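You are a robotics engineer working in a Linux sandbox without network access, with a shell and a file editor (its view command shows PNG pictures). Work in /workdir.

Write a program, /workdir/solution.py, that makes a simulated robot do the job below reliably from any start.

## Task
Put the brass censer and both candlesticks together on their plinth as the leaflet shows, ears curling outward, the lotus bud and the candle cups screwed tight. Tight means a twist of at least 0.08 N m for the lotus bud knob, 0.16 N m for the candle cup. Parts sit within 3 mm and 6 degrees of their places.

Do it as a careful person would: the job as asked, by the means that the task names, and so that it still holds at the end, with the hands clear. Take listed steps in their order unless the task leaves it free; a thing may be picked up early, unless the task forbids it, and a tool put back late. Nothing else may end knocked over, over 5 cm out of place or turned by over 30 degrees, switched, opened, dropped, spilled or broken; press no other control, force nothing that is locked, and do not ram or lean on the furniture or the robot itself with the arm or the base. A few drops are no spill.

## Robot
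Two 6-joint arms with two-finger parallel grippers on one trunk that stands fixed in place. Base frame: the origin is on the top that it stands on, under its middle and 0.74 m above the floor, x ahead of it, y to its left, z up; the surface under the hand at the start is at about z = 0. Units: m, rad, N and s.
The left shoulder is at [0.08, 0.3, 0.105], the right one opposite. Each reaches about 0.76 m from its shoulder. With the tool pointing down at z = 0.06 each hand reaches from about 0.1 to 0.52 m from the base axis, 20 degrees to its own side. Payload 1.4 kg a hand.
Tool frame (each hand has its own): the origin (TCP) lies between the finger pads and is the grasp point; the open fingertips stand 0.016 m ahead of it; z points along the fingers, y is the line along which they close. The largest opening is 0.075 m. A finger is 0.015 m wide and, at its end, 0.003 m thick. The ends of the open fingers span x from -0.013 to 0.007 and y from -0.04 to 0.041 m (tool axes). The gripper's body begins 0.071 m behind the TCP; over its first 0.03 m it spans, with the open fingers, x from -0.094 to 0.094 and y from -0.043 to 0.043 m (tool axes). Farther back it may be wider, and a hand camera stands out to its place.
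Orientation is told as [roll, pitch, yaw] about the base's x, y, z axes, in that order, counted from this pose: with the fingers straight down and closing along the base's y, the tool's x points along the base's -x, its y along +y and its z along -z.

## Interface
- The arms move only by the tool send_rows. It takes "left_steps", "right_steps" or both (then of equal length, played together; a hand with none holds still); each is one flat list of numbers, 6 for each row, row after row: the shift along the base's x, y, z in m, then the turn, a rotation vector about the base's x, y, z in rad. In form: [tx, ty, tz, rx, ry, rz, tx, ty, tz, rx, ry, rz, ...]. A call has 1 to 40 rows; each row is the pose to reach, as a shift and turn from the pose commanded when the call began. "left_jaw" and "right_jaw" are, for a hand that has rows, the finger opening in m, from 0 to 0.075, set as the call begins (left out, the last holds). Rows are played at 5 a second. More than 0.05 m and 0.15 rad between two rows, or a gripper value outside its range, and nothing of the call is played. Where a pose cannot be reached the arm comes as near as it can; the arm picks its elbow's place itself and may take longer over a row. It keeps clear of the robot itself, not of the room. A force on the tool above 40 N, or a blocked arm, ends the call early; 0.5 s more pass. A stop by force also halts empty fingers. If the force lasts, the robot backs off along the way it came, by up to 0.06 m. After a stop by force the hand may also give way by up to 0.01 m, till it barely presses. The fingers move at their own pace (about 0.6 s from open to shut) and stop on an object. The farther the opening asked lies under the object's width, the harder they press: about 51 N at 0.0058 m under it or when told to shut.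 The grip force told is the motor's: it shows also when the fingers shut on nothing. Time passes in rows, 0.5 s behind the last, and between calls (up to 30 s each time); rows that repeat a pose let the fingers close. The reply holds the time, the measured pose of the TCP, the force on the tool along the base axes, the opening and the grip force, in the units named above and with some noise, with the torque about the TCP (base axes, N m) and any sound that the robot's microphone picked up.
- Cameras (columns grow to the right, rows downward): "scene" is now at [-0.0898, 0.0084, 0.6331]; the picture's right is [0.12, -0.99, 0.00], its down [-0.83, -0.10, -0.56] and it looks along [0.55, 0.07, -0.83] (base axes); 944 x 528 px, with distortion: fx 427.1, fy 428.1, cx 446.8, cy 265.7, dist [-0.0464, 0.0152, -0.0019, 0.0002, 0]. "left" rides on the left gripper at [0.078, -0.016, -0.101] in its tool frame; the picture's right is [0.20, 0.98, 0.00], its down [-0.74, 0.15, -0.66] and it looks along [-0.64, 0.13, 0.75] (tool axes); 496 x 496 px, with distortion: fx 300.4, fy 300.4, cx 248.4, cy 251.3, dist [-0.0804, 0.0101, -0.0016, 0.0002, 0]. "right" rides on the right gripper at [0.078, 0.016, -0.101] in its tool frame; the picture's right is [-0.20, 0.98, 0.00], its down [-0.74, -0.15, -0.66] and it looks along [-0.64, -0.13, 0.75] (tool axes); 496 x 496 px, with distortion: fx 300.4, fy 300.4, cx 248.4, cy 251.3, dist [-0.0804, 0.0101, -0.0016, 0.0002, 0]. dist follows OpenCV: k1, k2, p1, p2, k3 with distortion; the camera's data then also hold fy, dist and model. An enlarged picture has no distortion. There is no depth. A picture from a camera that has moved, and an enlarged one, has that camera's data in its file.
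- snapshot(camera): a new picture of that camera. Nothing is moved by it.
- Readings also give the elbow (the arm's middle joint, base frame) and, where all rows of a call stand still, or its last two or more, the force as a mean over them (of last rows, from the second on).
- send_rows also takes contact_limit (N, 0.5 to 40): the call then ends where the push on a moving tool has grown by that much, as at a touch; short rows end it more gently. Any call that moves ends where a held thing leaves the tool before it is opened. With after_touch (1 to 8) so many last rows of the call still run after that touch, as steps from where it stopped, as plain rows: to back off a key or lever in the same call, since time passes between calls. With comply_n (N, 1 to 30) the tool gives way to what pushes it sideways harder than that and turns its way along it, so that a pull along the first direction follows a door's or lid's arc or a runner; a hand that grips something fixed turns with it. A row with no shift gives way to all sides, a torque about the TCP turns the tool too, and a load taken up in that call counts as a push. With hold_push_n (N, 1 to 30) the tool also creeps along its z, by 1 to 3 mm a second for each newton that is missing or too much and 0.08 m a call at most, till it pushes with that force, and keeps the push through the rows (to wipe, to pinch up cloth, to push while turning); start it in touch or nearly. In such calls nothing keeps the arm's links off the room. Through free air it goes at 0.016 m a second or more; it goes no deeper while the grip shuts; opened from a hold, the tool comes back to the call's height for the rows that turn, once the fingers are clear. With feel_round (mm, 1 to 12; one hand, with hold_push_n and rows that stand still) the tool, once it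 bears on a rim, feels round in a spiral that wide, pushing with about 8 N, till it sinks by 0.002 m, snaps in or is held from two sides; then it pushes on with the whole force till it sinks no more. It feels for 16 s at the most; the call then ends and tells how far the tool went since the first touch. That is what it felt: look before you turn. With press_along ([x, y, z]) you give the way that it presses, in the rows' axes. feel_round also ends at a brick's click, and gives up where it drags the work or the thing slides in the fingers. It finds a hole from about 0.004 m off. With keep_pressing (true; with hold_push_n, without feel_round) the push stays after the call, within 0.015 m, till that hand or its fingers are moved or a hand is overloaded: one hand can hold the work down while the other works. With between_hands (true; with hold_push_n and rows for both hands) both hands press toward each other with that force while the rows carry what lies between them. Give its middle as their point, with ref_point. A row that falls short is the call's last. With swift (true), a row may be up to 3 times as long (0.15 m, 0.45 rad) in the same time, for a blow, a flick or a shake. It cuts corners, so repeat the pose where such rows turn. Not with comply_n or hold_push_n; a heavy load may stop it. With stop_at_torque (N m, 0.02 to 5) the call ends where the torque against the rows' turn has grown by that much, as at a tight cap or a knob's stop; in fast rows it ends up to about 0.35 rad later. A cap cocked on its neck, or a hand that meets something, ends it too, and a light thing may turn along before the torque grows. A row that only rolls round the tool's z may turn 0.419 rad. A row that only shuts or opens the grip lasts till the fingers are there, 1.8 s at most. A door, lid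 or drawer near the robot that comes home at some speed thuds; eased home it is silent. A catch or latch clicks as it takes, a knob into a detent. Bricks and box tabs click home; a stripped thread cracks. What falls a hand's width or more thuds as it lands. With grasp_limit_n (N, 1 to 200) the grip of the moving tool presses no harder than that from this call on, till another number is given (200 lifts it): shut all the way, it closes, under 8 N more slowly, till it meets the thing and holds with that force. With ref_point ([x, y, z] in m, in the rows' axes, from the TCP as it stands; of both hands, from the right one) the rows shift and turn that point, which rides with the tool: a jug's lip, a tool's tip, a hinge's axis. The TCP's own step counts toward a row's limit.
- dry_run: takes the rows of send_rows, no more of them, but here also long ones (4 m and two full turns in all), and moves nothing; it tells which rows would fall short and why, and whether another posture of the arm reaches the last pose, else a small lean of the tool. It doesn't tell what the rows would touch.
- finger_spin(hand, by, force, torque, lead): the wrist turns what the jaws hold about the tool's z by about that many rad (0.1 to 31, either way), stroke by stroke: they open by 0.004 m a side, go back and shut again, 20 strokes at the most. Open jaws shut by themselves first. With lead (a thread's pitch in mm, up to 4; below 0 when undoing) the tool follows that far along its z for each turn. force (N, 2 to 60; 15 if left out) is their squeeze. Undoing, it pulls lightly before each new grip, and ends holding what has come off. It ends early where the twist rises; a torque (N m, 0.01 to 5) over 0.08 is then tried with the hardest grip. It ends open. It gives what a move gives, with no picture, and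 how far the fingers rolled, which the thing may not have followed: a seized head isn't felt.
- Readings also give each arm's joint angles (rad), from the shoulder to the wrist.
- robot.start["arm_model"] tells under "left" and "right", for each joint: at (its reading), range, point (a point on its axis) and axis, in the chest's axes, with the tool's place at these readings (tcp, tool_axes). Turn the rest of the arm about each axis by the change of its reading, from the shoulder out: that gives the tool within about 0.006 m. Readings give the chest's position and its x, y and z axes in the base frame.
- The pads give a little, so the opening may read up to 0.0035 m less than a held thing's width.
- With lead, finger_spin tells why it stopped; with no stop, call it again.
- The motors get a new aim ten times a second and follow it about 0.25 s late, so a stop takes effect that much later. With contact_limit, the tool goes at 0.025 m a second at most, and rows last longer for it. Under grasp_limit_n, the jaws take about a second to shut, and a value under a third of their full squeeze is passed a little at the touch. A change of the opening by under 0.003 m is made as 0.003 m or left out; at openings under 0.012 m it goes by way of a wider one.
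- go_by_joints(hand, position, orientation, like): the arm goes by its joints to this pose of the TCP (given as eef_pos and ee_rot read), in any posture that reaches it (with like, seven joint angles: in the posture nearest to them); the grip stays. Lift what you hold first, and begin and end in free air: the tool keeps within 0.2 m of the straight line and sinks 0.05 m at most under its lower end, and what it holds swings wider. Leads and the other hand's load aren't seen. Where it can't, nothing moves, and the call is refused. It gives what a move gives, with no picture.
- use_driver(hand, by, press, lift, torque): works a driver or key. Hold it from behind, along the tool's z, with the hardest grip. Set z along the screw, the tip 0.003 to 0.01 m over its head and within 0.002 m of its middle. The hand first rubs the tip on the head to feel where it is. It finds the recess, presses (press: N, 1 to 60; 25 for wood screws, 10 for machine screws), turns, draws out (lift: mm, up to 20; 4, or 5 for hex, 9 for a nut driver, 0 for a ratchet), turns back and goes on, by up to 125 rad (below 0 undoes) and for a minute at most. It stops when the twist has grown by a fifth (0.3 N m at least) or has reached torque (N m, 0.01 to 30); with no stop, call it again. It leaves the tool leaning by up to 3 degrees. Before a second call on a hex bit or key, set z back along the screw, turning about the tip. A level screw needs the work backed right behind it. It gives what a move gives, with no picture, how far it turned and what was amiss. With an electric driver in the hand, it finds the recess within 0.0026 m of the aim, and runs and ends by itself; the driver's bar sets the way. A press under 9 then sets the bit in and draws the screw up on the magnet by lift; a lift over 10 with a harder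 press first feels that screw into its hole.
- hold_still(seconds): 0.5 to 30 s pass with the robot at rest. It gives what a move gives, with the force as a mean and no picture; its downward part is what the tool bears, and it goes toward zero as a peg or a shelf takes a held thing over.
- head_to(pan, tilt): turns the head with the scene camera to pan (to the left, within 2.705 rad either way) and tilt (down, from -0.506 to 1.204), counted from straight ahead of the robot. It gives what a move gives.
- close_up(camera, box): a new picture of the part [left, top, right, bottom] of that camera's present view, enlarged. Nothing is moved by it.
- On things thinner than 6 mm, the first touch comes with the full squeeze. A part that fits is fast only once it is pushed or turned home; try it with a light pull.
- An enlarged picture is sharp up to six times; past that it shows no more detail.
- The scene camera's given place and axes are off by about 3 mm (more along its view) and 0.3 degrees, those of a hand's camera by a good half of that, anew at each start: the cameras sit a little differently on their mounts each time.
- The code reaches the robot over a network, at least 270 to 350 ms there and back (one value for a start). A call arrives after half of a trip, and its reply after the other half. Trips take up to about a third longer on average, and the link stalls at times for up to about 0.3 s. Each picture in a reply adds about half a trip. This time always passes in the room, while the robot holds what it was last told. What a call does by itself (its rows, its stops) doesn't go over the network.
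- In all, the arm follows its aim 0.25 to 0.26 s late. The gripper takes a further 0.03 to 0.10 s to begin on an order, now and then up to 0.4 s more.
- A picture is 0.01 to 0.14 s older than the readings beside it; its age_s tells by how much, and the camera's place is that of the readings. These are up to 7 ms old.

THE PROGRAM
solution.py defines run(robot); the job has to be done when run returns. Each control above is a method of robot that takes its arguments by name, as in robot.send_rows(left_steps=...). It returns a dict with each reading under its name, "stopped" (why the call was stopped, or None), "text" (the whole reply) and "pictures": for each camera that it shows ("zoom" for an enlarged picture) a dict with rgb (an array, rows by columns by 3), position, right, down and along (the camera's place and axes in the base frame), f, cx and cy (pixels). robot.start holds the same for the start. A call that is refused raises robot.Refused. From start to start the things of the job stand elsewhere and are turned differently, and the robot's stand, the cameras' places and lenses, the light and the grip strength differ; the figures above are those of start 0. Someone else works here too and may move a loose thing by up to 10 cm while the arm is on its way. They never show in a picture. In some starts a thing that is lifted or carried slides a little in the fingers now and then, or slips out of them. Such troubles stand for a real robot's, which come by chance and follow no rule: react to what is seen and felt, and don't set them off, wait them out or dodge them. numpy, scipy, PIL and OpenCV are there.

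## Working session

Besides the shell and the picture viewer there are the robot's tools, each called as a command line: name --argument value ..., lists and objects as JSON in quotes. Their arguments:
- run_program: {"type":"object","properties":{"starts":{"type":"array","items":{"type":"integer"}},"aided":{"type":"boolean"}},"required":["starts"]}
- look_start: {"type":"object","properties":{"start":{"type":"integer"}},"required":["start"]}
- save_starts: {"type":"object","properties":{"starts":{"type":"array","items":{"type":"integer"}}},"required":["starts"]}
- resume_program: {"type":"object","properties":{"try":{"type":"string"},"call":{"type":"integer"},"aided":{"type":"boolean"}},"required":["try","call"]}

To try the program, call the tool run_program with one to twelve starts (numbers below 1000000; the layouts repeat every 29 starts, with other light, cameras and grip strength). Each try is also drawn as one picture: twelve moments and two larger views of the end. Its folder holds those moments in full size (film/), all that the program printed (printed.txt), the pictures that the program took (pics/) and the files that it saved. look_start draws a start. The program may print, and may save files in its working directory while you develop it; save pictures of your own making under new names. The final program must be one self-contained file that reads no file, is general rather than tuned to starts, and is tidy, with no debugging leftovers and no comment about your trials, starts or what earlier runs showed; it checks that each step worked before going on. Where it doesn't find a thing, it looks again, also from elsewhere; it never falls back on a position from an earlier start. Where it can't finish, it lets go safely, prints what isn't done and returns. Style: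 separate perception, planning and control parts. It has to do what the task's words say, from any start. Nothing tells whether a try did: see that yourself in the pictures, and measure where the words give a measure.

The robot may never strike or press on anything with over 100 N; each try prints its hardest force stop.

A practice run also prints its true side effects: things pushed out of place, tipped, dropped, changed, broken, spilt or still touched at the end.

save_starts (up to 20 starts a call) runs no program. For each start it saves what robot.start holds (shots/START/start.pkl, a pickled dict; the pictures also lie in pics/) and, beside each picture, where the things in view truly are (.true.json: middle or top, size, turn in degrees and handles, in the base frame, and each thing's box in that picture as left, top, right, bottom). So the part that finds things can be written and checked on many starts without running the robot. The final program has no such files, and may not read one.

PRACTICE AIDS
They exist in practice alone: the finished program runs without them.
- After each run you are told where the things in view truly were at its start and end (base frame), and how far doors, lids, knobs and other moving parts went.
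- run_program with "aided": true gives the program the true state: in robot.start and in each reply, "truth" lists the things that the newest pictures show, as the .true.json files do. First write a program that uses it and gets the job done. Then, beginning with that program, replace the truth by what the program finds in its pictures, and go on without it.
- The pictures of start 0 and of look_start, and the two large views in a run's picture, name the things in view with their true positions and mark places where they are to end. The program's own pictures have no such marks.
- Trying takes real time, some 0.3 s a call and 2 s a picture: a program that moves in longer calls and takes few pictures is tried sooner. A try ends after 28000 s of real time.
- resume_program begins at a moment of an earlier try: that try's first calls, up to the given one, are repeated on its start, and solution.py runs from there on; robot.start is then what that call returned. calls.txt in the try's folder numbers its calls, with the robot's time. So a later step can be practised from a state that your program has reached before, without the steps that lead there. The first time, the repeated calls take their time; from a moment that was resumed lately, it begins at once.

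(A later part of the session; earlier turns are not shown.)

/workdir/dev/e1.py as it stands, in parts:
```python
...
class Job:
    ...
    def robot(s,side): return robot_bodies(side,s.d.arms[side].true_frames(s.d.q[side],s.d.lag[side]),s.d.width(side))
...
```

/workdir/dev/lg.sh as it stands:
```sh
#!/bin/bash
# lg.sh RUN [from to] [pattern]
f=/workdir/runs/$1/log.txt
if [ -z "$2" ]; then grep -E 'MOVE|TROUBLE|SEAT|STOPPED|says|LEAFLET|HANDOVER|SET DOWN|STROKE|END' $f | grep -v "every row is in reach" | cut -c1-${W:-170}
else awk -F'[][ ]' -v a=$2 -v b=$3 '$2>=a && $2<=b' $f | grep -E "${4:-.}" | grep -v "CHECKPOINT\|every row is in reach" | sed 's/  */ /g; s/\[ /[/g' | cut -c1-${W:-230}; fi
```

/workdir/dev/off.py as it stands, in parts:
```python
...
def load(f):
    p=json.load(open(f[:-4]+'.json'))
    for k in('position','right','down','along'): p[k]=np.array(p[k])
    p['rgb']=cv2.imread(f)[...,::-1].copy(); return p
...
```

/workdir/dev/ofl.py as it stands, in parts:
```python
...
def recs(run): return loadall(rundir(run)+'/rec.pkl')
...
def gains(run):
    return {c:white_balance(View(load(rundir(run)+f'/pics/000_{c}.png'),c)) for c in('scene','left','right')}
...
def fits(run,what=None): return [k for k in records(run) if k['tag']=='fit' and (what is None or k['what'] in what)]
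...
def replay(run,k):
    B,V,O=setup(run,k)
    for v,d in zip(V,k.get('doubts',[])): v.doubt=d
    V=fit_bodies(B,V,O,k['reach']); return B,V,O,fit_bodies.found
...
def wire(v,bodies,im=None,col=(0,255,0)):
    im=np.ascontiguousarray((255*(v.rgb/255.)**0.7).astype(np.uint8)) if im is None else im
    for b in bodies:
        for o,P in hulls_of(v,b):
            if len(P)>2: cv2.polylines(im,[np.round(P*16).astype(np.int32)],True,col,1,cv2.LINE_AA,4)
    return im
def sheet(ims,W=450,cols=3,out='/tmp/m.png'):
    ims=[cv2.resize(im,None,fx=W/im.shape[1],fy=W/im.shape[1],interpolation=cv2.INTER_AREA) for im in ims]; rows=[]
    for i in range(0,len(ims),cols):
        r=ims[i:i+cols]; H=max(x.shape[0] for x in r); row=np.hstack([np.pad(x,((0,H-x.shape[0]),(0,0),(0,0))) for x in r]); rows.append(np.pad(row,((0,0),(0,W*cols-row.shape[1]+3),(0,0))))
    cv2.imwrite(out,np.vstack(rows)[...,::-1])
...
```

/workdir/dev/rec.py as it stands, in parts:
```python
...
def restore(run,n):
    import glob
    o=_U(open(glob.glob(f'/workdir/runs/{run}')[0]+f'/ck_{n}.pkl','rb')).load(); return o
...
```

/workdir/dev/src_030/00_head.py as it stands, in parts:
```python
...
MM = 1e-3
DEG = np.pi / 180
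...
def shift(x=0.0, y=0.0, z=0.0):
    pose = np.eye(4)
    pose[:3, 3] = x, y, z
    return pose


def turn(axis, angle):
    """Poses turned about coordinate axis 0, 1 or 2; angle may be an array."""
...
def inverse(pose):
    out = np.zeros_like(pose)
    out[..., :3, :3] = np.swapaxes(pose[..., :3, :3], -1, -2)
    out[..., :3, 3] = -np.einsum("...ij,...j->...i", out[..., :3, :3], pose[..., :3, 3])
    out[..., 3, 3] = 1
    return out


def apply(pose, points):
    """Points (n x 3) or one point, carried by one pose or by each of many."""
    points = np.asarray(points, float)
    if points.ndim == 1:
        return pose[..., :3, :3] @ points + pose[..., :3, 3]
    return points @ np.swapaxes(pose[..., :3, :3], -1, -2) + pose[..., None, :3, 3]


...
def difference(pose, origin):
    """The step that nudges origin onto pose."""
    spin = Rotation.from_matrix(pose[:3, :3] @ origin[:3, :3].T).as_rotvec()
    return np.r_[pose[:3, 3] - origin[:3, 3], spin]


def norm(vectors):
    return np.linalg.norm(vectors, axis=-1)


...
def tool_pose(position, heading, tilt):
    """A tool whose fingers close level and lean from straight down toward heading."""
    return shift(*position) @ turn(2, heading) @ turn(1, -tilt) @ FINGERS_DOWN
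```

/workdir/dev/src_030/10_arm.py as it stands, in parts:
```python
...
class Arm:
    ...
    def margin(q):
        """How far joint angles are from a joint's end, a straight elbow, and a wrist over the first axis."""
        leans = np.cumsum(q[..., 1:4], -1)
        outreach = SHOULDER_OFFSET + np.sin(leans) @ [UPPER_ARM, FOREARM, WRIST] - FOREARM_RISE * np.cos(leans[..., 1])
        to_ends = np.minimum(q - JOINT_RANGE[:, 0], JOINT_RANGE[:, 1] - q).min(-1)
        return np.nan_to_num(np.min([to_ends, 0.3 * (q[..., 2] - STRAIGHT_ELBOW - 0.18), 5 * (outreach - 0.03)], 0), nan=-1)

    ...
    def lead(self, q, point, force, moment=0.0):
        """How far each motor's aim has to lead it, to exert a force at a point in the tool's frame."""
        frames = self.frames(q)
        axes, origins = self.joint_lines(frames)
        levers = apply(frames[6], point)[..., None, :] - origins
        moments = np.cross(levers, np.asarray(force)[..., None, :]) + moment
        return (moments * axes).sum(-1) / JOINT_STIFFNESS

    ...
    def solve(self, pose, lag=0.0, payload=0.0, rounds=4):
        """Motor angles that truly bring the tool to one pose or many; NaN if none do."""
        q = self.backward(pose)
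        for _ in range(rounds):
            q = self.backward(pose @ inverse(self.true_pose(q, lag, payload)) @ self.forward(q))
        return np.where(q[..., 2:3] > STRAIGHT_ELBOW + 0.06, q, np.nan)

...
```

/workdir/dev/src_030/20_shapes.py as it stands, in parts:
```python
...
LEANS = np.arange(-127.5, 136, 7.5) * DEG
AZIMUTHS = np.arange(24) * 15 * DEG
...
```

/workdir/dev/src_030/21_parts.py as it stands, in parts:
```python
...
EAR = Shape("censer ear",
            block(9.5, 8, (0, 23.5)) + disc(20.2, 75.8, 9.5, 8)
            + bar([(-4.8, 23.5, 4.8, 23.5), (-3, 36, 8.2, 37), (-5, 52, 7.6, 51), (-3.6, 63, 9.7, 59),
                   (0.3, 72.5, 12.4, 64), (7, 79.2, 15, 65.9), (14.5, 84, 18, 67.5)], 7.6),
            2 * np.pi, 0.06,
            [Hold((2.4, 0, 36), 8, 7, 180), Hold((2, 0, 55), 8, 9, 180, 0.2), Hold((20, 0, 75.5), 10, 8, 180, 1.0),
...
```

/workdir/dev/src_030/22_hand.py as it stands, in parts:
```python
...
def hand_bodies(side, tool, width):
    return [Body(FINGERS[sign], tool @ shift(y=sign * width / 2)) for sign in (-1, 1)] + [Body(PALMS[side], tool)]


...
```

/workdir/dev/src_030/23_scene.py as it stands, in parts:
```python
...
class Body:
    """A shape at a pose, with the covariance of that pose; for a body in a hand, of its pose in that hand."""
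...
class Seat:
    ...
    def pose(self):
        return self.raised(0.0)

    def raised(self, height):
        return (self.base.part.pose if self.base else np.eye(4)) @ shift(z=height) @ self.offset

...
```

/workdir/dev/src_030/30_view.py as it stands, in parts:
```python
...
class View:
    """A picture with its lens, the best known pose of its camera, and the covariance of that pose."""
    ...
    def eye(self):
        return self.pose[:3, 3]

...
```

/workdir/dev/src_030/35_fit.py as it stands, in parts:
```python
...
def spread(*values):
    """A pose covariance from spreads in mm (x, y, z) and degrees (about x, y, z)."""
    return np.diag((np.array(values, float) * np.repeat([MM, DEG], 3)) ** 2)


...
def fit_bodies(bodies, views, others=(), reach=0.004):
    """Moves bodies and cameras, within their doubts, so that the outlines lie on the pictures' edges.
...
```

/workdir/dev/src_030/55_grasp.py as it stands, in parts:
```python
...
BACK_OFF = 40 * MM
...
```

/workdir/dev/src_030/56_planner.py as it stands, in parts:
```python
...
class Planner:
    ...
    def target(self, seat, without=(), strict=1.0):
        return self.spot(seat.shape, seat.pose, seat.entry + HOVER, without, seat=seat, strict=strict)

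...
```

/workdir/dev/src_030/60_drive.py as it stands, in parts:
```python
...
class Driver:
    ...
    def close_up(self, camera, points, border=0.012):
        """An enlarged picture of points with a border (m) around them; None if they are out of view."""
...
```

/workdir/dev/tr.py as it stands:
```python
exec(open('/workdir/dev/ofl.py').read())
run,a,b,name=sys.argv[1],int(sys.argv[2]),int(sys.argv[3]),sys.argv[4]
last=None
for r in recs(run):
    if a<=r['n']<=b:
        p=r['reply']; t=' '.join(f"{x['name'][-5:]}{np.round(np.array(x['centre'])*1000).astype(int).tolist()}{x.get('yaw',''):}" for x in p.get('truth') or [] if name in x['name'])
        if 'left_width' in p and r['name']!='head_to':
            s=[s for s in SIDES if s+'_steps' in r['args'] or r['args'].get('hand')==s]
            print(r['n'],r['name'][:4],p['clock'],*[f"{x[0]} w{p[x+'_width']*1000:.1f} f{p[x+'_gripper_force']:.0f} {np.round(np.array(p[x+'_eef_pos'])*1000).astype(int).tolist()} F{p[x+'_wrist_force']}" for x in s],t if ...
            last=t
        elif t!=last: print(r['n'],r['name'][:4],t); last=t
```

```bash
cd /workdir && for s in 83 78 69 72 77 71 55 91 68 60; do echo "== $s"; grep -E "TROUBLE|SET DOWN|HANDOVER|SLID|END|left the tool" runs/030_start$s/log.txt | cut -c1-110 | head -24; done
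```

```text
== 83
[569 1014s] HANDOVER 7.5 6 [ 0.323 -0.054  0.24 ]
[587 1046s] HANDOVER 4.6 4 [0.273 0.038 0.226]
[597 1070s] TROUBLE the fingers have not shut on the censer ear
[600 1075s] HANDOVER 6.5 4 [ 0.232 -0.043  0.233]
[611 1097s] TROUBLE the fingers have not shut on the censer ear
[625 1113s] HANDOVER 8.5 4 [ 0.243 -0.053  0.237]
[636 1135s] TROUBLE the fingers have not shut on the censer ear
[649 1151s] HANDOVER 10.6 4 [ 0.308 -0.068  0.233]
[658 1170s] TROUBLE the fingers have not shut on the censer ear
[671 1186s] HANDOVER 12.5 4 [ 0.257 -0.109  0.232]
[682 1207s] TROUBLE the fingers have not shut on the censer ear
[695 1222s] HANDOVER 14.6 4 [ 0.262 -0.058  0.231]
[705 1242s] TROUBLE the fingers have not shut on the censer ear
[708 1248s] SET DOWN [0.221 0.085 0.035]
[725 1283s] END ['censer ear not in place', 'fluted stem not in place', 'fluted stem not in place', 'drip pan 
== 78
[272 438s] TROUBLE the censer lid is not where it was
[335 535s] TROUBLE the lotus bud has shifted in the fingers
[335 535s] SET DOWN [ 0.182 -0.033  0.01 ]
[675 1153s] HANDOVER 7.1 6 [ 0.282 -0.006  0.268]
[690 1180s] HANDOVER 4.2 4 [0.292 0.092 0.25 ]
[701 1204s] TROUBLE the fingers have not shut on the censer ear
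[704 1209s] HANDOVER 6.2 4 [0.346 0.01  0.234]
[713 1228s] TROUBLE the fingers have not shut on the censer ear
[726 1242s] HANDOVER 8.3 4 [ 0.232 -0.038  0.239]
[737 1265s] TROUBLE the fingers have not shut on the censer ear
[752 1282s] HANDOVER 10.3 4 [ 0.244 -0.035  0.263]
[762 1304s] TROUBLE the fingers have not shut on the censer ear
[776 1321s] HANDOVER 12.3 4 [0.238 0.037 0.277]
[785 1341s] TROUBLE the fingers have not shut on the censer ear
[799 1358s] HANDOVER 14.2 4 [0.295 0.048 0.239]
[809 1378s] TROUBLE the fingers have not shut on the censer ear
[812 1382s] SET DOWN [ 0.155 -0.086  0.039]
[827 1415s] END ['censer ear not in place', 'fluted stem not in place', 'fluted stem not in place', 'drip pan 
== 69
[546 940s] HANDOVER 7.2 6 [0.36  0.056 0.236]
[564 973s] HANDOVER 4.7 4 [0.237 0.009 0.239]
[575 998s] TROUBLE the fingers have not shut on the censer ear
[578 1002s] HANDOVER 5.1 0 [0.27  0.011 0.245]
[1161 2089s] END [] cpu 111.974913546
== 72
[293 451s] TROUBLE the left hand does not get at the censer lid this way
[299 455s] TROUBLE the left hand does not get at the censer lid this way
[380 562s] TROUBLE the lotus bud is not where it was
[686 1102s] TROUBLE the censer ear does not go into its seat
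[734 1174s] HANDOVER 7.2 6 [0.285 0.009 0.243]
[749 1200s] HANDOVER 6.3 3 [ 0.256 -0.103  0.292]
[1349 2329s] END [] cpu 128.884083223
== 77
[230 361s] TROUBLE the censer bowl is not where it was
[1107 2061s] END [] cpu 102.776147973
== 71
[246 394s] send_rows STOPPED stopped in row 5 (left hand): the held thing left the tool; the commanded pose is
[247 395s] TROUBLE the censer bowl slipped out of the fingers
[265 429s] TROUBLE the fingers have not shut on the censer bowl
[291 473s] TROUBLE the censer bowl is not where it was
[396 636s] SET DOWN [0.153 0.045 0.01 ]
[1229 2239s] END [] cpu 126.243732594
== 55
[335 512s] SLID [0.0006 0.0046] 0.0273 0.0067
[634 1122s] TROUBLE the fluted stem is not where it was
[1140 2127s] END [] cpu 103.600325829
== 91
[117 180s] send_rows STOPPED stopped in row 4 (left hand): the held thing left the tool; the commanded pose is
[118 181s] TROUBLE the censer stand slipped out of the fingers
[332 499s] TROUBLE the lotus bud needs another grasp
[597 1048s] HANDOVER 5.9 6 [0.266 0.095 0.295]
[614 1079s] HANDOVER 4.0 0 [ 0.258 -0.125  0.283]
[1231 2236s] END [] cpu 131.352461928
== 68
[588 1069s] HANDOVER 5.2 6 [ 0.319 -0.114  0.239]
[603 1098s] HANDOVER 2.5 1 [0.254 0.037 0.318]
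[898 1574s] TROUBLE the candle cup is not where it was
[1204 2255s] END [] cpu 124.721620044
== 60
[117 195s] TROUBLE the censer stand is not where it was
[622 1092s] HANDOVER 5.1 6 [ 0.227 -0.044  0.348]
[638 1120s] HANDOVER 2.3 1 [0.292 0.039 0.238]
[731 1300s] HANDOVER 4.2 1 [ 0.231 -0.02   0.271]
[746 1326s] HANDOVER 2.3 0 [ 0.298 -0.093  0.256]
[849 1492s] TROUBLE the drip pan does not sit right
[952 1634s] TROUBLE the drip pan does not go into its seat
[1052 1765s] TROUBLE the drip pan does not go into its seat
[1142 1884s] TROUBLE the drip pan does not go into its seat
[1254 2032s] TROUBLE the drip pan does not go into its seat
[1346 2155s] TROUBLE the drip pan does not go into its seat
[1432 2269s] TROUBLE the drip pan does not go into its seat
[1505 2368s] TROUBLE the drip pan does not go into its seat
[1506 2370s] SET DOWN [ 0.21  -0.062  0.011]
[1522 2399s] END ['drip pan not in place', 'drip pan not in place', 'plain neck not in place', 'plain neck not
```

```bash
cd /workdir && W=200 dev/lg.sh 030_start83 587 640 | grep -v "settle\|scan\|CHECK" | head -50; grep -h -B1 "TROUBLE the fingers have not shut on the censer ear" runs/030_start{83,78,69}/log.txt | grep shut\ 0 ; python3 dev/tr.py 030_start83 590 600 ear
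```

```text
[587 1046s] grip r ear [-0.6 2.3 0.6 0.1 -0.4 0.2] 0.84 88:0.82,46:0.88,174:0.85 ERR[0.1 -1.2 0.2] cam[-0.6 1.1 -0.6] cam[0. 0. 0.1]
[587 1046s] HANDOVER 4.6 4 [0.273 0.038 0.226]
[591 1056s] grip r ear [-1. 0.4 -0.7 -0.1 -0.7 0.1] 0.81 110:0.79,46:0.85 ERR[-0.8 -0.4 -0.4] cam[-1. 0.2 -1. ]
[593 1063s] offered r ear [1. 0.4 -0. 0.1 -0. -0. ] 0.82 120:0.82 ERR[0.2 0. -0.5] cam[-0.5 -0.2 0. ]
[596 1068s] at grasp [-1.5 -0.8 -0.1 -0.1 0.3 -0. ]
[597 1070s] shut 0.0 34.5
[597 1070s] TROUBLE the fingers have not shut on the censer ear
[600 1075s] HANDOVER 6.5 4 [0.232 -0.043 0.233]
[604 1083s] grip r ear [-0.8 0.3 -0.3 -0.2 -0.6 0.6] 0.78 97:0.82,47:0.68 ERR[-0.2 -1.1 -0.7] cam[-0.7 0.3 -0.9]
[606 1089s] offered r ear [-0.6 -0.4 0. 0.1 -0.1 -0.1] 0.78 124:0.78 ERR[-0.9 -1.5 -0.7] cam[0.3 0.2 -0. ]
[610 1095s] at grasp [-2.8 -1.1 -1. 0.2 0.7 0.3]
[611 1097s] shut 0.0 39.0
[611 1097s] TROUBLE the fingers have not shut on the censer ear
[618 1102s] plinth linth [2.8 -1.9 -0. 0. 0. -0.6] 0.88 91:0.88,79:0.88,122:0.87 ERR[-0.2 -0.9 3.5]
[621 1107s] blob scene [0.224 -0.433 0.02 ] 0.023 None
[625 1113s] HANDOVER 8.5 4 [0.243 -0.053 0.237]
[629 1121s] grip r ear [-1. 0.9 -0.4 -0.4 -0.7 0.6] 0.81 118:0.80,46:0.85 ERR[0. -0.6 -0.6] cam[-0.8 0.8 -1. ]
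[631 1127s] offered r ear [-0.3 -0.5 -0.1 -0.1 -0. 0. ] 0.77 115:0.77 ERR[-0.3 -1.1 -0.6] cam[0.2 0.3 0. ]
[635 1133s] at grasp [-1.3 0. 1.3 0.1 0. 0.4]
[636 1135s] shut 0.0 39.9
[636 1135s] TROUBLE the fingers have not shut on the censer ear
[597 1070s]   shut 0.0 34.5
[611 1097s]   shut 0.0 39.0
[636 1135s]   shut 0.0 39.9
[658 1170s]   shut 0.0 39.2
[682 1207s]   shut 0.0 39.5
[705 1242s]   shut 0.0 39.2
[701 1204s]   shut 0.0 42.0
[713 1228s]   shut 0.0 43.9
[737 1265s]   shut 0.0 43.5
[762 1304s]   shut 0.0 43.6
[785 1341s]   shut 0.0 43.8
[809 1378s]   shut 0.0 44.1
[575 998s]   shut 0.0 39.1
590 clos r ear[258, -142, 139]84.0 r ear[293, 5, 229]-68.0
592 send 1063.0 r w30.6 f0 [286, -42, 267] F[-0.2, 0.4, 0.5] 
594 send 1065.2 r w30.6 f0 [291, -18, 253] F[-3.5, -1.5, -1.8] r ear[258, -142, 139]84.0 r ear[295, 7, 228]-68.0
595 send 1066.9 r w30.6 f0 [296, -9, 246] F[-1.9, -2.0, 2.3] r ear[258, -142, 139]84.0 r ear[300, 14, 223]-66.0
596 send 1068.2 r w30.6 f0 [296, -9, 245] F[-0.8, -0.6, 2.2] r ear[258, -142, 139]84.0 r ear[300, 15, 223]-66.0
597 send 1070.1 r w0.0 f34 [296, -9, 244] F[-0.8, -0.5, 1.4] r ear[258, -142, 139]84.0 r ear[302, 14, 226]-65.0
598 send 1071.3 r w0.0 f34 [293, -9, 243] F[-1.1, -1.2, 0.5] r ear[258, -142, 139]84.0 r ear[300, 13, 226]-66.0
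599 send 1073.2 r w24.0 f0 [294, -9, 244] F[0.0, -1.3, 0.8] r ear[258, -142, 139]84.0 r ear[299, 13, 226]-66.0
600 send 1075.1 r w24.0 f0 [284, -41, 265] F[2.1, 1.7, 1.8] r ear[258, -142, 139]84.0 r ear[297, 11, 227]-67.0
```

```bash
cd /workdir && sed -n 590,600p runs/030_start83/calls.txt | cut -c1-160; ls runs/029*; ls dev/*.py | tr '\n' ' '; python3 dev/tr.py 030_start78 696 704 ear;  python3 dev/tr.py 030_start72 752 764 ear
```

```text
590 1056.8 s close_up
591 1057.4 s close_up
592 1063.0 s send_rows
593 1063.3 s close_up
594 1065.2 s send_rows
595 1066.9 s send_rows
596 1068.2 s send_rows
597 1070.1 s send_rows
598 1071.3 s send_rows
599 1073.2 s send_rows
600 1075.1 s send_rows
calls.txt
film
film.png
pics
printed.txt
solution.py
dev/an.py dev/an2.py dev/ba.py dev/cal_test.py dev/carve.py dev/carve_show.py dev/cov_stat.py dev/cov_test.py dev/e1.py dev/ed.py dev/few.py dev/fit_test.py dev/kin.py dev/lib.py dev/mont.py dev/off.py dev/ofl.py dev/plan_ck.py dev/plan_test.py dev/r1.py dev/rec.py dev/refine.py dev/replay.py dev/s1.py dev/s2.py dev/s3.py dev/selfc.py dev/servo.py dev/slides.py dev/sv.py dev/t1.py dev/t2.py dev/t3.py dev/t4.py dev/t5.py dev/tour.py dev/tr.py 696 clos r ear[295, 128, 268]89.0 r ear[282, 195, 139]-95.0
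697 send 1198.4 l w31.1 f0 [283, 138, 292] F[-0.3, 0.6, 0.4] r ear[296, 128, 268]89.0 r ear[282, 195, 139]-95.0
698 send 1200.1 l w31.1 f0 [289, 132, 288] F[-1.3, 0.3, 0.7] r ear[302, 126, 267]88.0 r ear[282, 195, 139]-95.0
699 send 1201.3 l w31.1 f0 [291, 133, 287] F[-0.6, -0.1, 1.3] r ear[303, 125, 267]88.0 r ear[282, 195, 139]-95.0
700 send 1202.5 l w31.1 f0 [292, 133, 286] F[-1.9, -0.6, 0.3] r ear[304, 125, 267]88.0 r ear[282, 195, 139]-95.0
701 send 1204.3 l w0.0 f42 [291, 132, 284] F[-0.9, 0.8, 0.7] r ear[305, 125, 266]88.0 r ear[282, 195, 139]-95.0
702 send 1205.6 l w0.0 f42 [290, 132, 283] F[-0.8, 0.0, -0.5] r ear[304, 125, 266]88.0 r ear[282, 195, 139]-95.0
703 send 1207.5 l w24.1 f0 [290, 131, 283] F[-0.6, -0.4, 0.1] r ear[302, 125, 266]88.0 r ear[282, 195, 139]-95.0
704 send 1209.4 l w24.1 f0 [265, 151, 308] F[1.1, -0.3, -0.3] 
752 clos r ear[230, -117, 269]-80.0 r ear[213, 150, 139]5.0
754 send 1219.4 r w30.6 f0 [204, -130, 305] F[-0.8, 1.3, 0.6] 
756 send 1221.6 r w30.6 f0 [226, -121, 290] F[1.1, -0.6, -1.0] 
757 send 1223.0 r w30.6 f0 [235, -117, 283] F[-0.5, -0.5, 0.5] r ear[231, -117, 268]-80.0 r ear[213, 150, 139]5.0
758 send 1224.3 r w30.6 f1 [234, -116, 283] F[1.9, -1.5, -1.2] 
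759 send 1226.1 r w13.0 f58 [234, -115, 283] F[0.4, -0.2, 1.1] r ear[231, -116, 266]-80.0 r ear[213, 150, 139]5.0
760 send 1227.3 r w13.0 f58 [234, -115, 283] F[-0.8, 0.5, 0.7] 
761 send 1228.5 l w7.2 f57 [252, -101, 300] F[-1.0, 0.8, -0.9] r ear[231, -116, 265]-80.0 r ear[213, 150, 139]5.0
762 send 1230.3 l w26.2 f0 [252, -102, 300] F[-0.9, 1.3, 0.1] 
763 send 1232.1 l w26.2 f0 [256, -68, 320] F[0.0, 0.0, -0.7] 
```

```bash
cd /workdir && cat runs/029*/solution.py | head -40; cp solution.py /tmp/sol_030.py; python3 - <<'EOF'
exec(open('/workdir/dev/ofl.py').read())
R=recs('030_start83')
for r in R:
    if r['n'] in (590,591,593): print(r['n'],r['args'])
    if r['n']==596: print({k:v for k,v in r['reply'].items() if 'eef' in k or 'head' in k or 'rot' in k})
EOF
```

```text
import numpy as np
def run(robot):
    def shots():
        robot.close_up(camera='scene',box=[240,155,360,275])
        robot.close_up(camera='left',box=[170,100,330,300])
        robot.close_up(camera='right',box=[150,150,350,350])
    shots()
    for w in (0.02,0.013,0.0):
        r=robot.send_rows(right_steps=[0.0]*24,right_jaw=w); print(w,r['right_width'],r['right_eef_pos'],r['left_eef_pos'])
        shots()
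590 {'camera': 'scene', 'box': [227, 183, 315, 271]}
591 {'camera': 'left', 'box': [207, 134, 289, 290]}
593 {'camera': 'right', 'box': [173, 66, 287, 258]}
{'left_eef_pos': [0.2812, 0.0435, 0.221], 'left_ee_rot': [-0.311, -1.15, -0.733], 'right_eef_pos': [0.2962, -0.009, 0.2454], 'right_ee_rot': [0.988, -0.285, -0.115], 'head pan, tilt': [-0.531, 0.997]}
```

```bash
cd /workdir && cat > solution.py <<'EOF'
def run(robot):
    def shots():
        robot.close_up(camera='scene',box=[205,161,345,301])
        robot.close_up(camera='left',box=[150,110,350,310])
        robot.close_up(camera='right',box=[140,120,360,340])
    shots()
    for w in (0.02,0.013,0.0):
        r=robot.send_rows(right_steps=[0.0]*24,right_jaw=w); print(w,r['right_width'],r['right_eef_pos'],r['left_eef_pos'])
    shots()
EOF
```

```text
(no output)
```

resume_program --try "030_start83" --call 596 --aided true

```text
start 83: the program ran to its end; ended at 1078 s after 9 calls; force stops 0; side effects: al ear is still touched; picture: runs/031_start83/film.png
truly, at the start (base frame, m): altar plinth middle [0.251, -0.209, 0.013], turned -93.0 degrees; censer stand middle [0.4, -0.167, 0.028], turned -46.0 degrees; censer bowl middle [0.348, 0.059, 0.038], turned -87.0 degrees; censer ear middle [0.201, -0.476, 0.048], turned -58.0 degrees; censer ear middle [0.239, -0.452, 0.048], turned -58.0 degrees; censer lid middle [0.21, -0.712, 0.022], turned -88.0 degrees; candlestick foot middle [0.348, 0.201, 0.074], turned -100.0 degrees; fluted stem middle [0.125, 0.049, 0.025], turned 161.0 degrees; drip pan middle [0.472, 0.079, 0.008], turned 171.0 degrees; plain neck middle [0.352, 0.313, 0.019], turned 129.0 degrees; candlestick foot middle [0.444, -0.34, 0.074], turned -93.0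 degrees; fluted stem middle [0.431, -0.514, 0.025], turned -71.0 degrees; drip pan middle [0.478, -0.637, 0.008], turned -43.0 degrees; plain neck middle [0.55, -0.488, 0.019], turned 69.0 degrees; lotus bud knob middle [0.058, -0.466, 0.013], turned -141.0 degrees; candle cup middle [0.441, -0.071, 0.017], turned -80.0 degrees
truly, at the end (base frame, m): altar plinth middle [0.251, -0.209, 0.013], turned -93.0 degrees; censer stand middle [0.251, -0.209, 0.048], turned -94.0 degrees; censer bowl middle [0.251, -0.208, 0.103], turned -96.0 degrees; censer ear middle [0.258, -0.142, 0.139], turned 84.0 degrees; censer ear middle [0.298, 0.012, 0.223], turned -67.0 degrees; censer lid middle [0.252, -0.208, 0.155], turned -162.0 degrees; candlestick foot middle [0.257, -0.076, 0.094], turned -133.0 degrees; fluted stem middle [0.125, 0.049, 0.025], turned 161.0 degrees; drip pan middle [0.472, 0.079, 0.008], turned 171.0 degrees; plain neck middle [0.352, 0.313, 0.019], turned 129.0 degrees; candlestick foot middle [0.244, -0.34, 0.094], turned -80.0 degrees; fluted stem middle [0.431, -0.514, 0.025], turned -71.0 degrees; lotus bud knob middle [0.252, -0.208, 0.188], turned 47.0 degrees; candle cup middle [0.441, -0.071, 0.017], turned -80.0 degrees; candle cup middle [0.296, -0.546, 0.017], turned -155.0 degrees; altar set leaflet middle [0.618, -0.212, 0.133], turned -85.0 degrees
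0.02 0.0204 [0.2973, -0.0092, 0.244] [0.2819, 0.0434, 0.2221]
0.013 0.0117 [0.2957, -0.0082, 0.2439] [0.2822, 0.043, 0.2233]
0.0 0.0 [0.2951, -0.005, 0.2476] [0.279, 0.0418, 0.2216]
```

```bash
cd /workdir && cp /tmp/sol_030.py solution.py; ls runs/031_start83/pics | head -20; python3 - <<'EOF'
import cv2,glob,numpy as np
fs=[f for f in sorted(glob.glob('/workdir/runs/031_start83/pics/*zoom*.png'))]
ims=[]
for f in fs:
    im=cv2.imread(f); im=(255*(im/255.)**0.7).astype(np.uint8); ims.append(cv2.resize(im,(560,560),interpolation=cv2.INTER_CUBIC))
cv2.imwrite('/tmp/m.png',np.vstack([np.hstack(ims[:3]),np.hstack(ims[3:6])]))
EOF
```

```text
654_zoom.json
654_zoom.png
655_zoom.json
655_zoom.png
656_zoom.json
656_zoom.png
660_zoom.json
660_zoom.png
661_zoom.json
661_zoom.png
662_zoom.json
662_zoom.png
```

View /tmp/m.png

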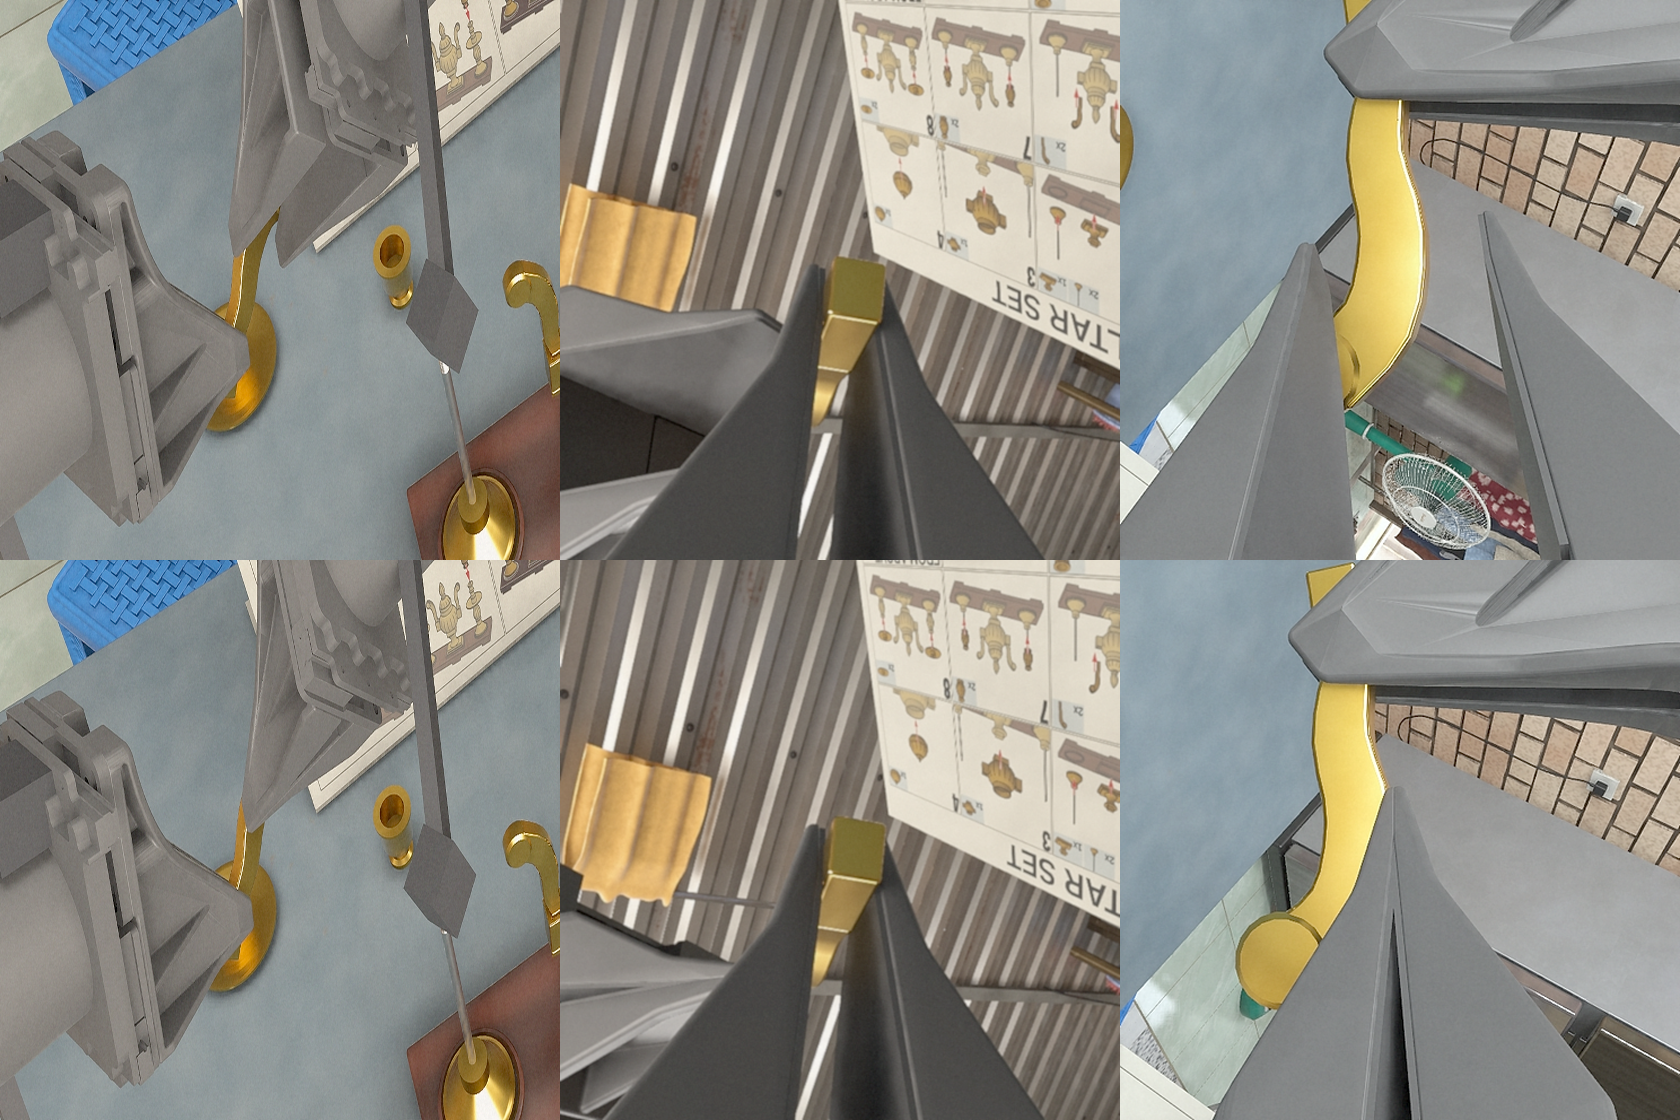

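```bash
cd /workdir && cat > /tmp/a5.py <<'EOF'
exec(open('/workdir/dev/ofl.py').read())
run='030_start83'; job=restore(run,587); mount=job.driver.rig.mounts['right']
k=[k for k in fits(run,['offered']) if k['views'][0][0]==593][0]
B,V,O,found=replay(run,k); ear=B[0]
hold=EAR.holds[4]
tool0=V[0].pose@inverse(mount); rel0=inverse(ear.pose)@tool0
best=min(((norm(difference(hold.tool_pose(l,a)@shift(z=-BACK_OFF),rel0)*[1,1,1,.05,.05,.05]),l,a) for l in LEANS for a in AZIMUTHS)); print('lean,az',best[1]/DEG,best[2]/DEG)
goal=hold.tool_pose(*best[1:]); ims=[]
for f,w in (('656',0.0306),('662',0.0)):
    v=View(load(f'/workdir/runs/031_start83/pics/{f}_zoom.png'),'right',mount); v.rgb=cv2.transform(v.rgb,np.diag(gains(run)['right'])); v.doubt=spread(.01,.01,.01,.01,.01,.01)
    res=[]
    for back in (0,4,8,12,16):
      for sy in (-6,-3,0,3,6):
        b=Body(EAR,inverse(goal@shift(y=sy*MM,z=-back*MM)),spread(4,4,4,3,3,3))
        fit_bodies([b],[v],hand_bodies('right',np.eye(4),w),6*MM); res.append((b.support,b))
    s,b=max(res,key=lambda r:r[0]); rel=inverse(b.pose)
    print(f,round(s,2),'tool off goal (tool axes)',(inverse(goal)@rel)[:3,3]/MM, norm(difference(rel,goal)[3:])/DEG, np.sqrt(np.diag(b.doubt))[:3]/MM)
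    P=apply(b.pose,EAR.pieces[1].corners)/MM
    P=P[(abs(P[:,1])>w/MM/2-1)&(abs(P[:,1])<w/MM/2+14)]
    # excess of the disc's points over the model's wing edge
    e=(P[:,0]+6+(15-P[:,2])*29/35); o=np.argsort(-e)[:5]; print(np.c_[P[o],e[o]].round(1))
    ims.append(wire(v,[b]+hand_bodies('right',np.eye(4),w)[:2]))
sheet(ims,700,2)
EOF
python3 /tmp/a5.py
```

```text
lean,az 45.0 90.0
656 0.74 tool off goal (tool axes) [ 1.0935  0.9762 -9.4404] 1.9595240803035914 [1.5881 0.4445 1.9893]
[[ -7.2 -19.6   7.1   5.4]
 [ -7.4 -22.1   6.9   5.4]
 [ -7.4 -17.2   6.8   5.3]
 [ -8.  -24.4   6.2   5.2]
 [ -8.2 -14.9   6.2   5.2]]
662 0.67 tool off goal (tool axes) [ 4.8262  8.1205 -7.0103] 1.6079375923930699 [1.4021 0.413  1.5505]
[]
```

View /tmp/m.png

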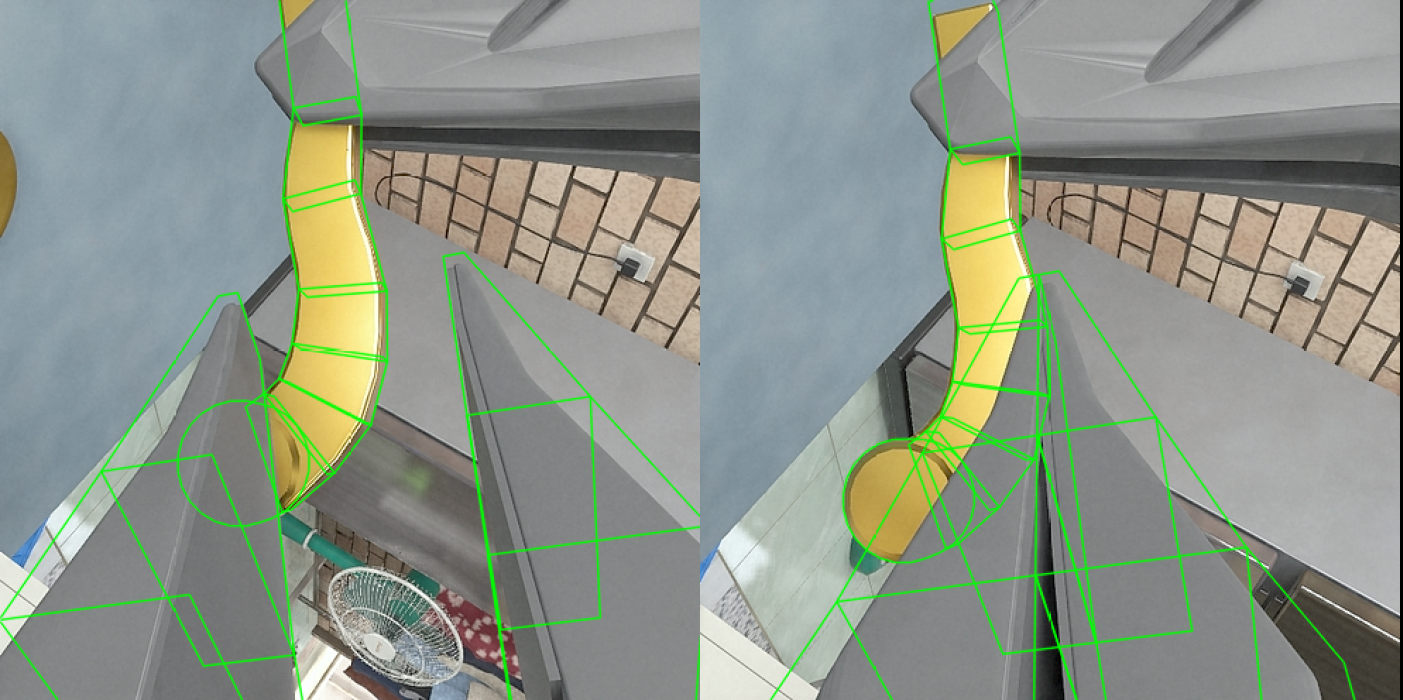

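```bash
cd /workdir && cat src/10_arm.py | sed -n 1,154p; cat > /tmp/a6.py <<'EOF'
exec(open('/workdir/dev/ofl.py').read())
for a,k,side in (('028_start54:549',1,'right'),('028_start49:594',0,'left')):
  run,ck=a.split(':'); job=restore(run,int(ck)); pl=job.planner; pl.missed=collections.Counter(); pl.shunned=[]
  seat=[s for s in job.scene.seats if s.shape is EAR][k]; t=pl.target(seat,[seat.part]); arm=job.driver.arms[side]
  print(seat.entry,seat.play)
  for lean,az in ((-15,0),(15,180),(22.5,180)):
   for tilt in (-4,0,4):
    hold=EAR.holds[0]
    tools=np.array([seat.raised(h)@turn(0,tilt*DEG)@hold.tool_pose(lean*DEG,az*DEG) for h in (0,0.0235,0.0315)]); q=arm.solve(tools)
    print(lean,az,tilt,arm.margin(q).round(3),q[1].round(2),arm.lead(q[1],np.zeros(3),np.zeros(3)).round(3))
EOF
python3 /tmp/a6.py
```

```text
# =============================================================================
# Models: the arms
# =============================================================================

JOINT_RANGE = np.array([[-2.583, 3.019], [-1.536, 2.059], [0.035, 3.054],
                        [-1.536, 1.536], [0.035, 3.107], [-2.059, 2.059]])
UPPER_ARM, FOREARM, FOREARM_RISE, WRIST, HAND, HAND_OFFSET = 0.264, 0.245, 0.06, 0.0739, 0.1663, 0.044
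SHOULDER_HEIGHT, SHOULDER_OFFSET = 0.1051, 0.02
STRAIGHT_ELBOW = np.arctan2(FOREARM_RISE, FOREARM)
JOINT_AXES = (2, 1, 1, 1, 0, 2)
JOINT_STIFFNESS = np.array([80.0, 80.0, 80.0, 10.0, 10.0, 10.0])
GRAVITY = 9.81
LINK_MASSES = ((1, 1.47, (0, 0, 0.13)), (2, 0.98, (-0.04, 0, 0.12)), (3, 0.47, (0, 0, 0.04)),
               (4, 0.40, (0, 0, 0.02)), (5, 0.70, (0.01, 0, 0.08)))


class Arm:
    """Kinematics of one arm: as its motors tell it, and with its calibrated errors.

    The errors are a small shift and turn before each joint and at the tool,
    then each joint's give under load, then each joint's backlash.
    """

    ERROR_MEAN = np.r_[np.zeros(4), -0.9, np.zeros(37), [0, 0.04, 0.07, 0.21, 0.35, 0.3],
                       [0.14, 0.1, 0.1, 0.15, 0.12, 0.1]] * DEG

    def __init__(self, side):
        self.side = side
        self.sign = 1 if side == "left" else -1
        self.base = np.array([0.06, 0.3 * self.sign, SHOULDER_HEIGHT])
        self.links = [shift(*self.base), shift(SHOULDER_OFFSET), shift(z=UPPER_ARM),
                      shift(-FOREARM_RISE, 0, FOREARM), shift(z=WRIST), shift(), shift(HAND_OFFSET, 0, HAND)]
        self.senses = np.array([-self.sign, 1, 1, 1, -self.sign, -self.sign])
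        self.zeros = np.array([0, 0, 0, 0, np.pi / 2, 0])
        self.set_errors(self.ERROR_MEAN)

    @staticmethod
    def error_spread():
        links = np.tile(np.r_[[0.7 * MM] * 3, [0.25 * DEG] * 3], (7, 1))
        links[0] = [6 * MM] * 3 + [0.7 * DEG] * 3
        links[6] = [2 * MM] * 3 + [0.7 * DEG] * 3
        for joint, axis in enumerate(JOINT_AXES):
            links[joint, 3 + axis] = 1.5 * DEG
        return np.r_[links.ravel(), np.array([1e-3, 0.02, 0.04, 0.1, 0.15, 0.1]) * DEG, [0.04 * DEG] * 6]

    def set_errors(self, errors):
        self.errors = np.array(errors)
        self.true_links = [link @ nudge(np.eye(4), step)
                           for link, step in zip(self.links, self.errors[:42].reshape(7, 6))]

    def frames(self, q, links=None):
        """Each joint's frame after its turn, then the tool's; q may be n x 6."""
        links = links or self.links
        angles = (np.asarray(q) - self.zeros) * self.senses
        frames, pose = [], np.eye(4)
        for joint, axis in enumerate(JOINT_AXES):
            pose = pose @ links[joint] @ turn(axis, angles[..., joint])
            frames.append(pose)
        return frames + [pose @ links[6]]

    def forward(self, q):
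        return self.frames(q)[6]

    def backward(self, pose):
        """Joint angles for one pose or many; NaN where the arm is clearly too short."""
        wrist = apply(pose, [-HAND_OFFSET, 0, -HAND]) - self.base
        heading = np.arctan2(wrist[..., 1], wrist[..., 0])
        local = turn(2, -heading) @ pose
        pitch = np.arctan2(local[..., 0, 2], local[..., 2, 2]) % (2 * np.pi)
        sway = np.arcsin(np.clip(-local[..., 1, 2], -1, 1))
        rest = turn(0, -sway) @ turn(1, -pitch) @ local
        out = norm(wrist[..., :2]) - SHOULDER_OFFSET - WRIST * np.sin(pitch)
        up = wrist[..., 2] - WRIST * np.cos(pitch)
        forearm = np.hypot(FOREARM, FOREARM_RISE)
        cosine = (out ** 2 + up ** 2 - UPPER_ARM ** 2 - forearm ** 2) / (2 * UPPER_ARM * forearm)
        bend = np.where(abs(cosine) < 1.1, np.arccos(np.clip(cosine, -1, 1)), np.nan)
        shoulder = np.arctan2(out, up) - np.arctan2(forearm * np.sin(bend), UPPER_ARM + forearm * cosine)
        elbow = bend + STRAIGHT_ELBOW
        roll = np.arctan2(rest[..., 1, 0], rest[..., 0, 0])
        return np.stack([heading, shoulder, elbow, pitch - shoulder - elbow, sway, roll], -1) * self.senses + self.zeros

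    def angles_at(self, pose, rough):
        """The joint angles that give a told pose; the rough ones where it does not tell them well."""
        q = self.backward(pose)
        return q if (abs(q - rough) < 0.05).all() else rough

    @staticmethod
    def margin(q):
        """How far joint angles are from a joint's end, a straight elbow, and a wrist over the first axis."""
        leans = np.cumsum(q[..., 1:4], -1)
        outreach = SHOULDER_OFFSET + np.sin(leans) @ [UPPER_ARM, FOREARM, WRIST] - FOREARM_RISE * np.cos(leans[..., 1])
        to_ends = np.minimum(q - JOINT_RANGE[:, 0], JOINT_RANGE[:, 1] - q).min(-1)
        return np.nan_to_num(np.min([to_ends, 0.3 * (q[..., 2] - STRAIGHT_ELBOW - 0.18), 5 * (outreach - 0.03)], 0), nan=-1)

    def joint_lines(self, frames):
        axes = np.stack([f[..., :3, a] * s for f, a, s in zip(frames, JOINT_AXES, self.senses)], -2)
        return axes, np.stack([f[..., :3, 3] for f in frames[:6]], -2)

    def jacobian(self, q, point=None):
        """Step of the tool (or of a point on it) for each joint's turn, 6 x 6."""
        frames = self.frames(q)
        axes, origins = self.joint_lines(frames)
        point = frames[6][:3, 3] if point is None else point
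        return np.r_[np.cross(axes, point - origins).T, axes.T]

    def lead(self, q, point, force, moment=0.0):
        """How far each motor's aim has to lead it, to exert a force at a point in the tool's frame."""
        frames = self.frames(q)
        axes, origins = self.joint_lines(frames)
        levers = apply(frames[6], point)[..., None, :] - origins
        moments = np.cross(levers, np.asarray(force)[..., None, :]) + moment
        return (moments * axes).sum(-1) / JOINT_STIFFNESS

    def load_terms(self, q, lag, payload):
        """Gravity's torque on each joint, and the side of its backlash that it rests on."""
        frames = self.frames(q)
        axes, origins = self.joint_lines(frames)
        torque = np.zeros(np.shape(q))
        for link, mass, middle in LINK_MASSES + ((6, payload, (0, 0, 0)),):
            lever = apply(frames[link], middle)[..., None, :] - origins
            moments = GRAVITY * np.expand_dims(mass, -1) * np.cross(lever, axes)[..., 2]
            torque[..., :link + 1] += moments[..., :link + 1]
        rest = np.tanh(torque / 0.06)
        rest[..., 0] = lag
        return torque, rest

    def true_frames(self, q, lag=0.0, payload=0.0):
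        """Frames with the errors. lag (-1 to 1) is where the first joint lies in its backlash."""
        torque, rest = self.load_terms(q, lag, payload)
        return self.frames(q + self.errors[42:48] * torque + self.errors[48:] * rest, self.true_links)

    def true_pose(self, q, lag=0.0, payload=0.0):
        return self.true_frames(q, lag, payload)[6]

    def solve(self, pose, lag=0.0, payload=0.0, rounds=4):
        """Motor angles that truly bring the tool to one pose or many; NaN if none do."""
        q = self.backward(pose)
        for _ in range(rounds):
            q = self.backward(pose @ inverse(self.true_pose(q, lag, payload)) @ self.forward(q))
        return np.where(q[..., 2:3] > STRAIGHT_ELBOW + 0.06, q, np.nan)

    def error_jacobian(self, q, lag, point):
        """Step of a point on the tool for each of the error terms."""
        frames = self.true_frames(q, lag)
        columns = []
        for parent, link in zip([np.eye(4)] + frames[:6], self.true_links):
            frame = parent @ link
            axes = parent[:3, :3].T
            columns += [np.c_[axes, np.zeros((3, 3))], np.c_[np.cross(axes, point - frame[:3, 3]), axes]]
        by_joint = self.jacobian(q, point).T
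        columns += [by_joint * term[:, None] for term in self.load_terms(q, lag, 0.0)]
        return np.vstack(columns).T


0.022 0.0008
-15 0 -4 [ 0.051 -0.041 -0.072] [-0.27 -0.18  1.93  1.58  1.3   1.41] [0. 0. 0. 0. 0. 0.]
-15 0 0 [ 0.096  0.004 -0.026] [-0.28 -0.25  1.98  1.53  1.29  1.39] [0. 0. 0. 0. 0. 0.]
-15 0 4 [0.141 0.05  0.019] [-0.29 -0.31  2.02  1.49  1.27  1.38] [0. 0. 0. 0. 0. 0.]
15 180 -4 [ 0.061 -0.03  -0.061] [ 0.14 -0.2   1.85  1.57  1.27 -1.31] [0. 0. 0. 0. 0. 0.]
15 180 0 [ 0.113  0.023 -0.007] [ 0.16 -0.27  1.9   1.51  1.28 -1.3 ] [0. 0. 0. 0. 0. 0.]
15 180 4 [0.167 0.078 0.048] [ 0.18 -0.34  1.96  1.46  1.3  -1.28] [0. 0. 0. 0. 0. 0.]
22.5 180 -4 [ 0.052 -0.039 -0.07 ] [ 0.04 -0.21  1.86  1.57  1.14 -1.42] [0. 0. 0. 0. 0. 0.]
22.5 180 0 [ 0.103  0.014 -0.017] [ 0.05 -0.28  1.92  1.52  1.15 -1.41] [0. 0. 0. 0. 0. 0.]
22.5 180 4 [0.156 0.068 0.038] [ 0.06 -0.36  1.97  1.47  1.16 -1.4 ] [0. 0. 0. 0. 0. 0.]
0.022 0.0008
-15 0 -4 [0.138 0.045 0.014] [-0.43 -0.07  1.82  1.49  1.32  1.11] [0. 0. 0. 0. 0. 0.]
-15 0 0 [ 0.085 -0.008 -0.04 ] [-0.41 -0.01  1.76  1.54  1.35  1.13] [0. 0. 0. 0. 0. 0.]
-15 0 4 [ 0.03  -0.063 -0.095] [-0.39  0.05  1.7   1.6   1.37  1.16] [0. 0. 0. 0. 0. 0.]
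15 180 -4 [0.127 0.036 0.004] [-0.1  -0.18  1.83  1.5   1.32 -1.69] [0. 0. 0. 0. 0. 0.]
15 180 0 [ 0.068 -0.024 -0.056] [-0.09 -0.11  1.76  1.56  1.32 -1.68] [0. 0. 0. 0. 0. 0.]
15 180 4 [ 0.011 -0.082 -0.114] [-0.08 -0.04  1.7   1.62  1.33 -1.67] [0. 0. 0. 0. 0. 0.]
22.5 180 -4 [ 0.078 -0.014 -0.046] [-0.2  -0.15  1.81  1.55  1.19 -1.8 ] [0. 0. 0. 0. 0. 0.]
22.5 180 0 [ 0.024 -0.068 -0.1  ] [-0.18 -0.08  1.75  1.6   1.2  -1.79] [0. 0. 0. 0. 0. 0.]
22.5 180 4 [-0.03  -0.123 -0.155] [-0.17 -0.01  1.68  1.66  1.22 -1.77] [0. 0. 0. 0. 0. 0.]
```

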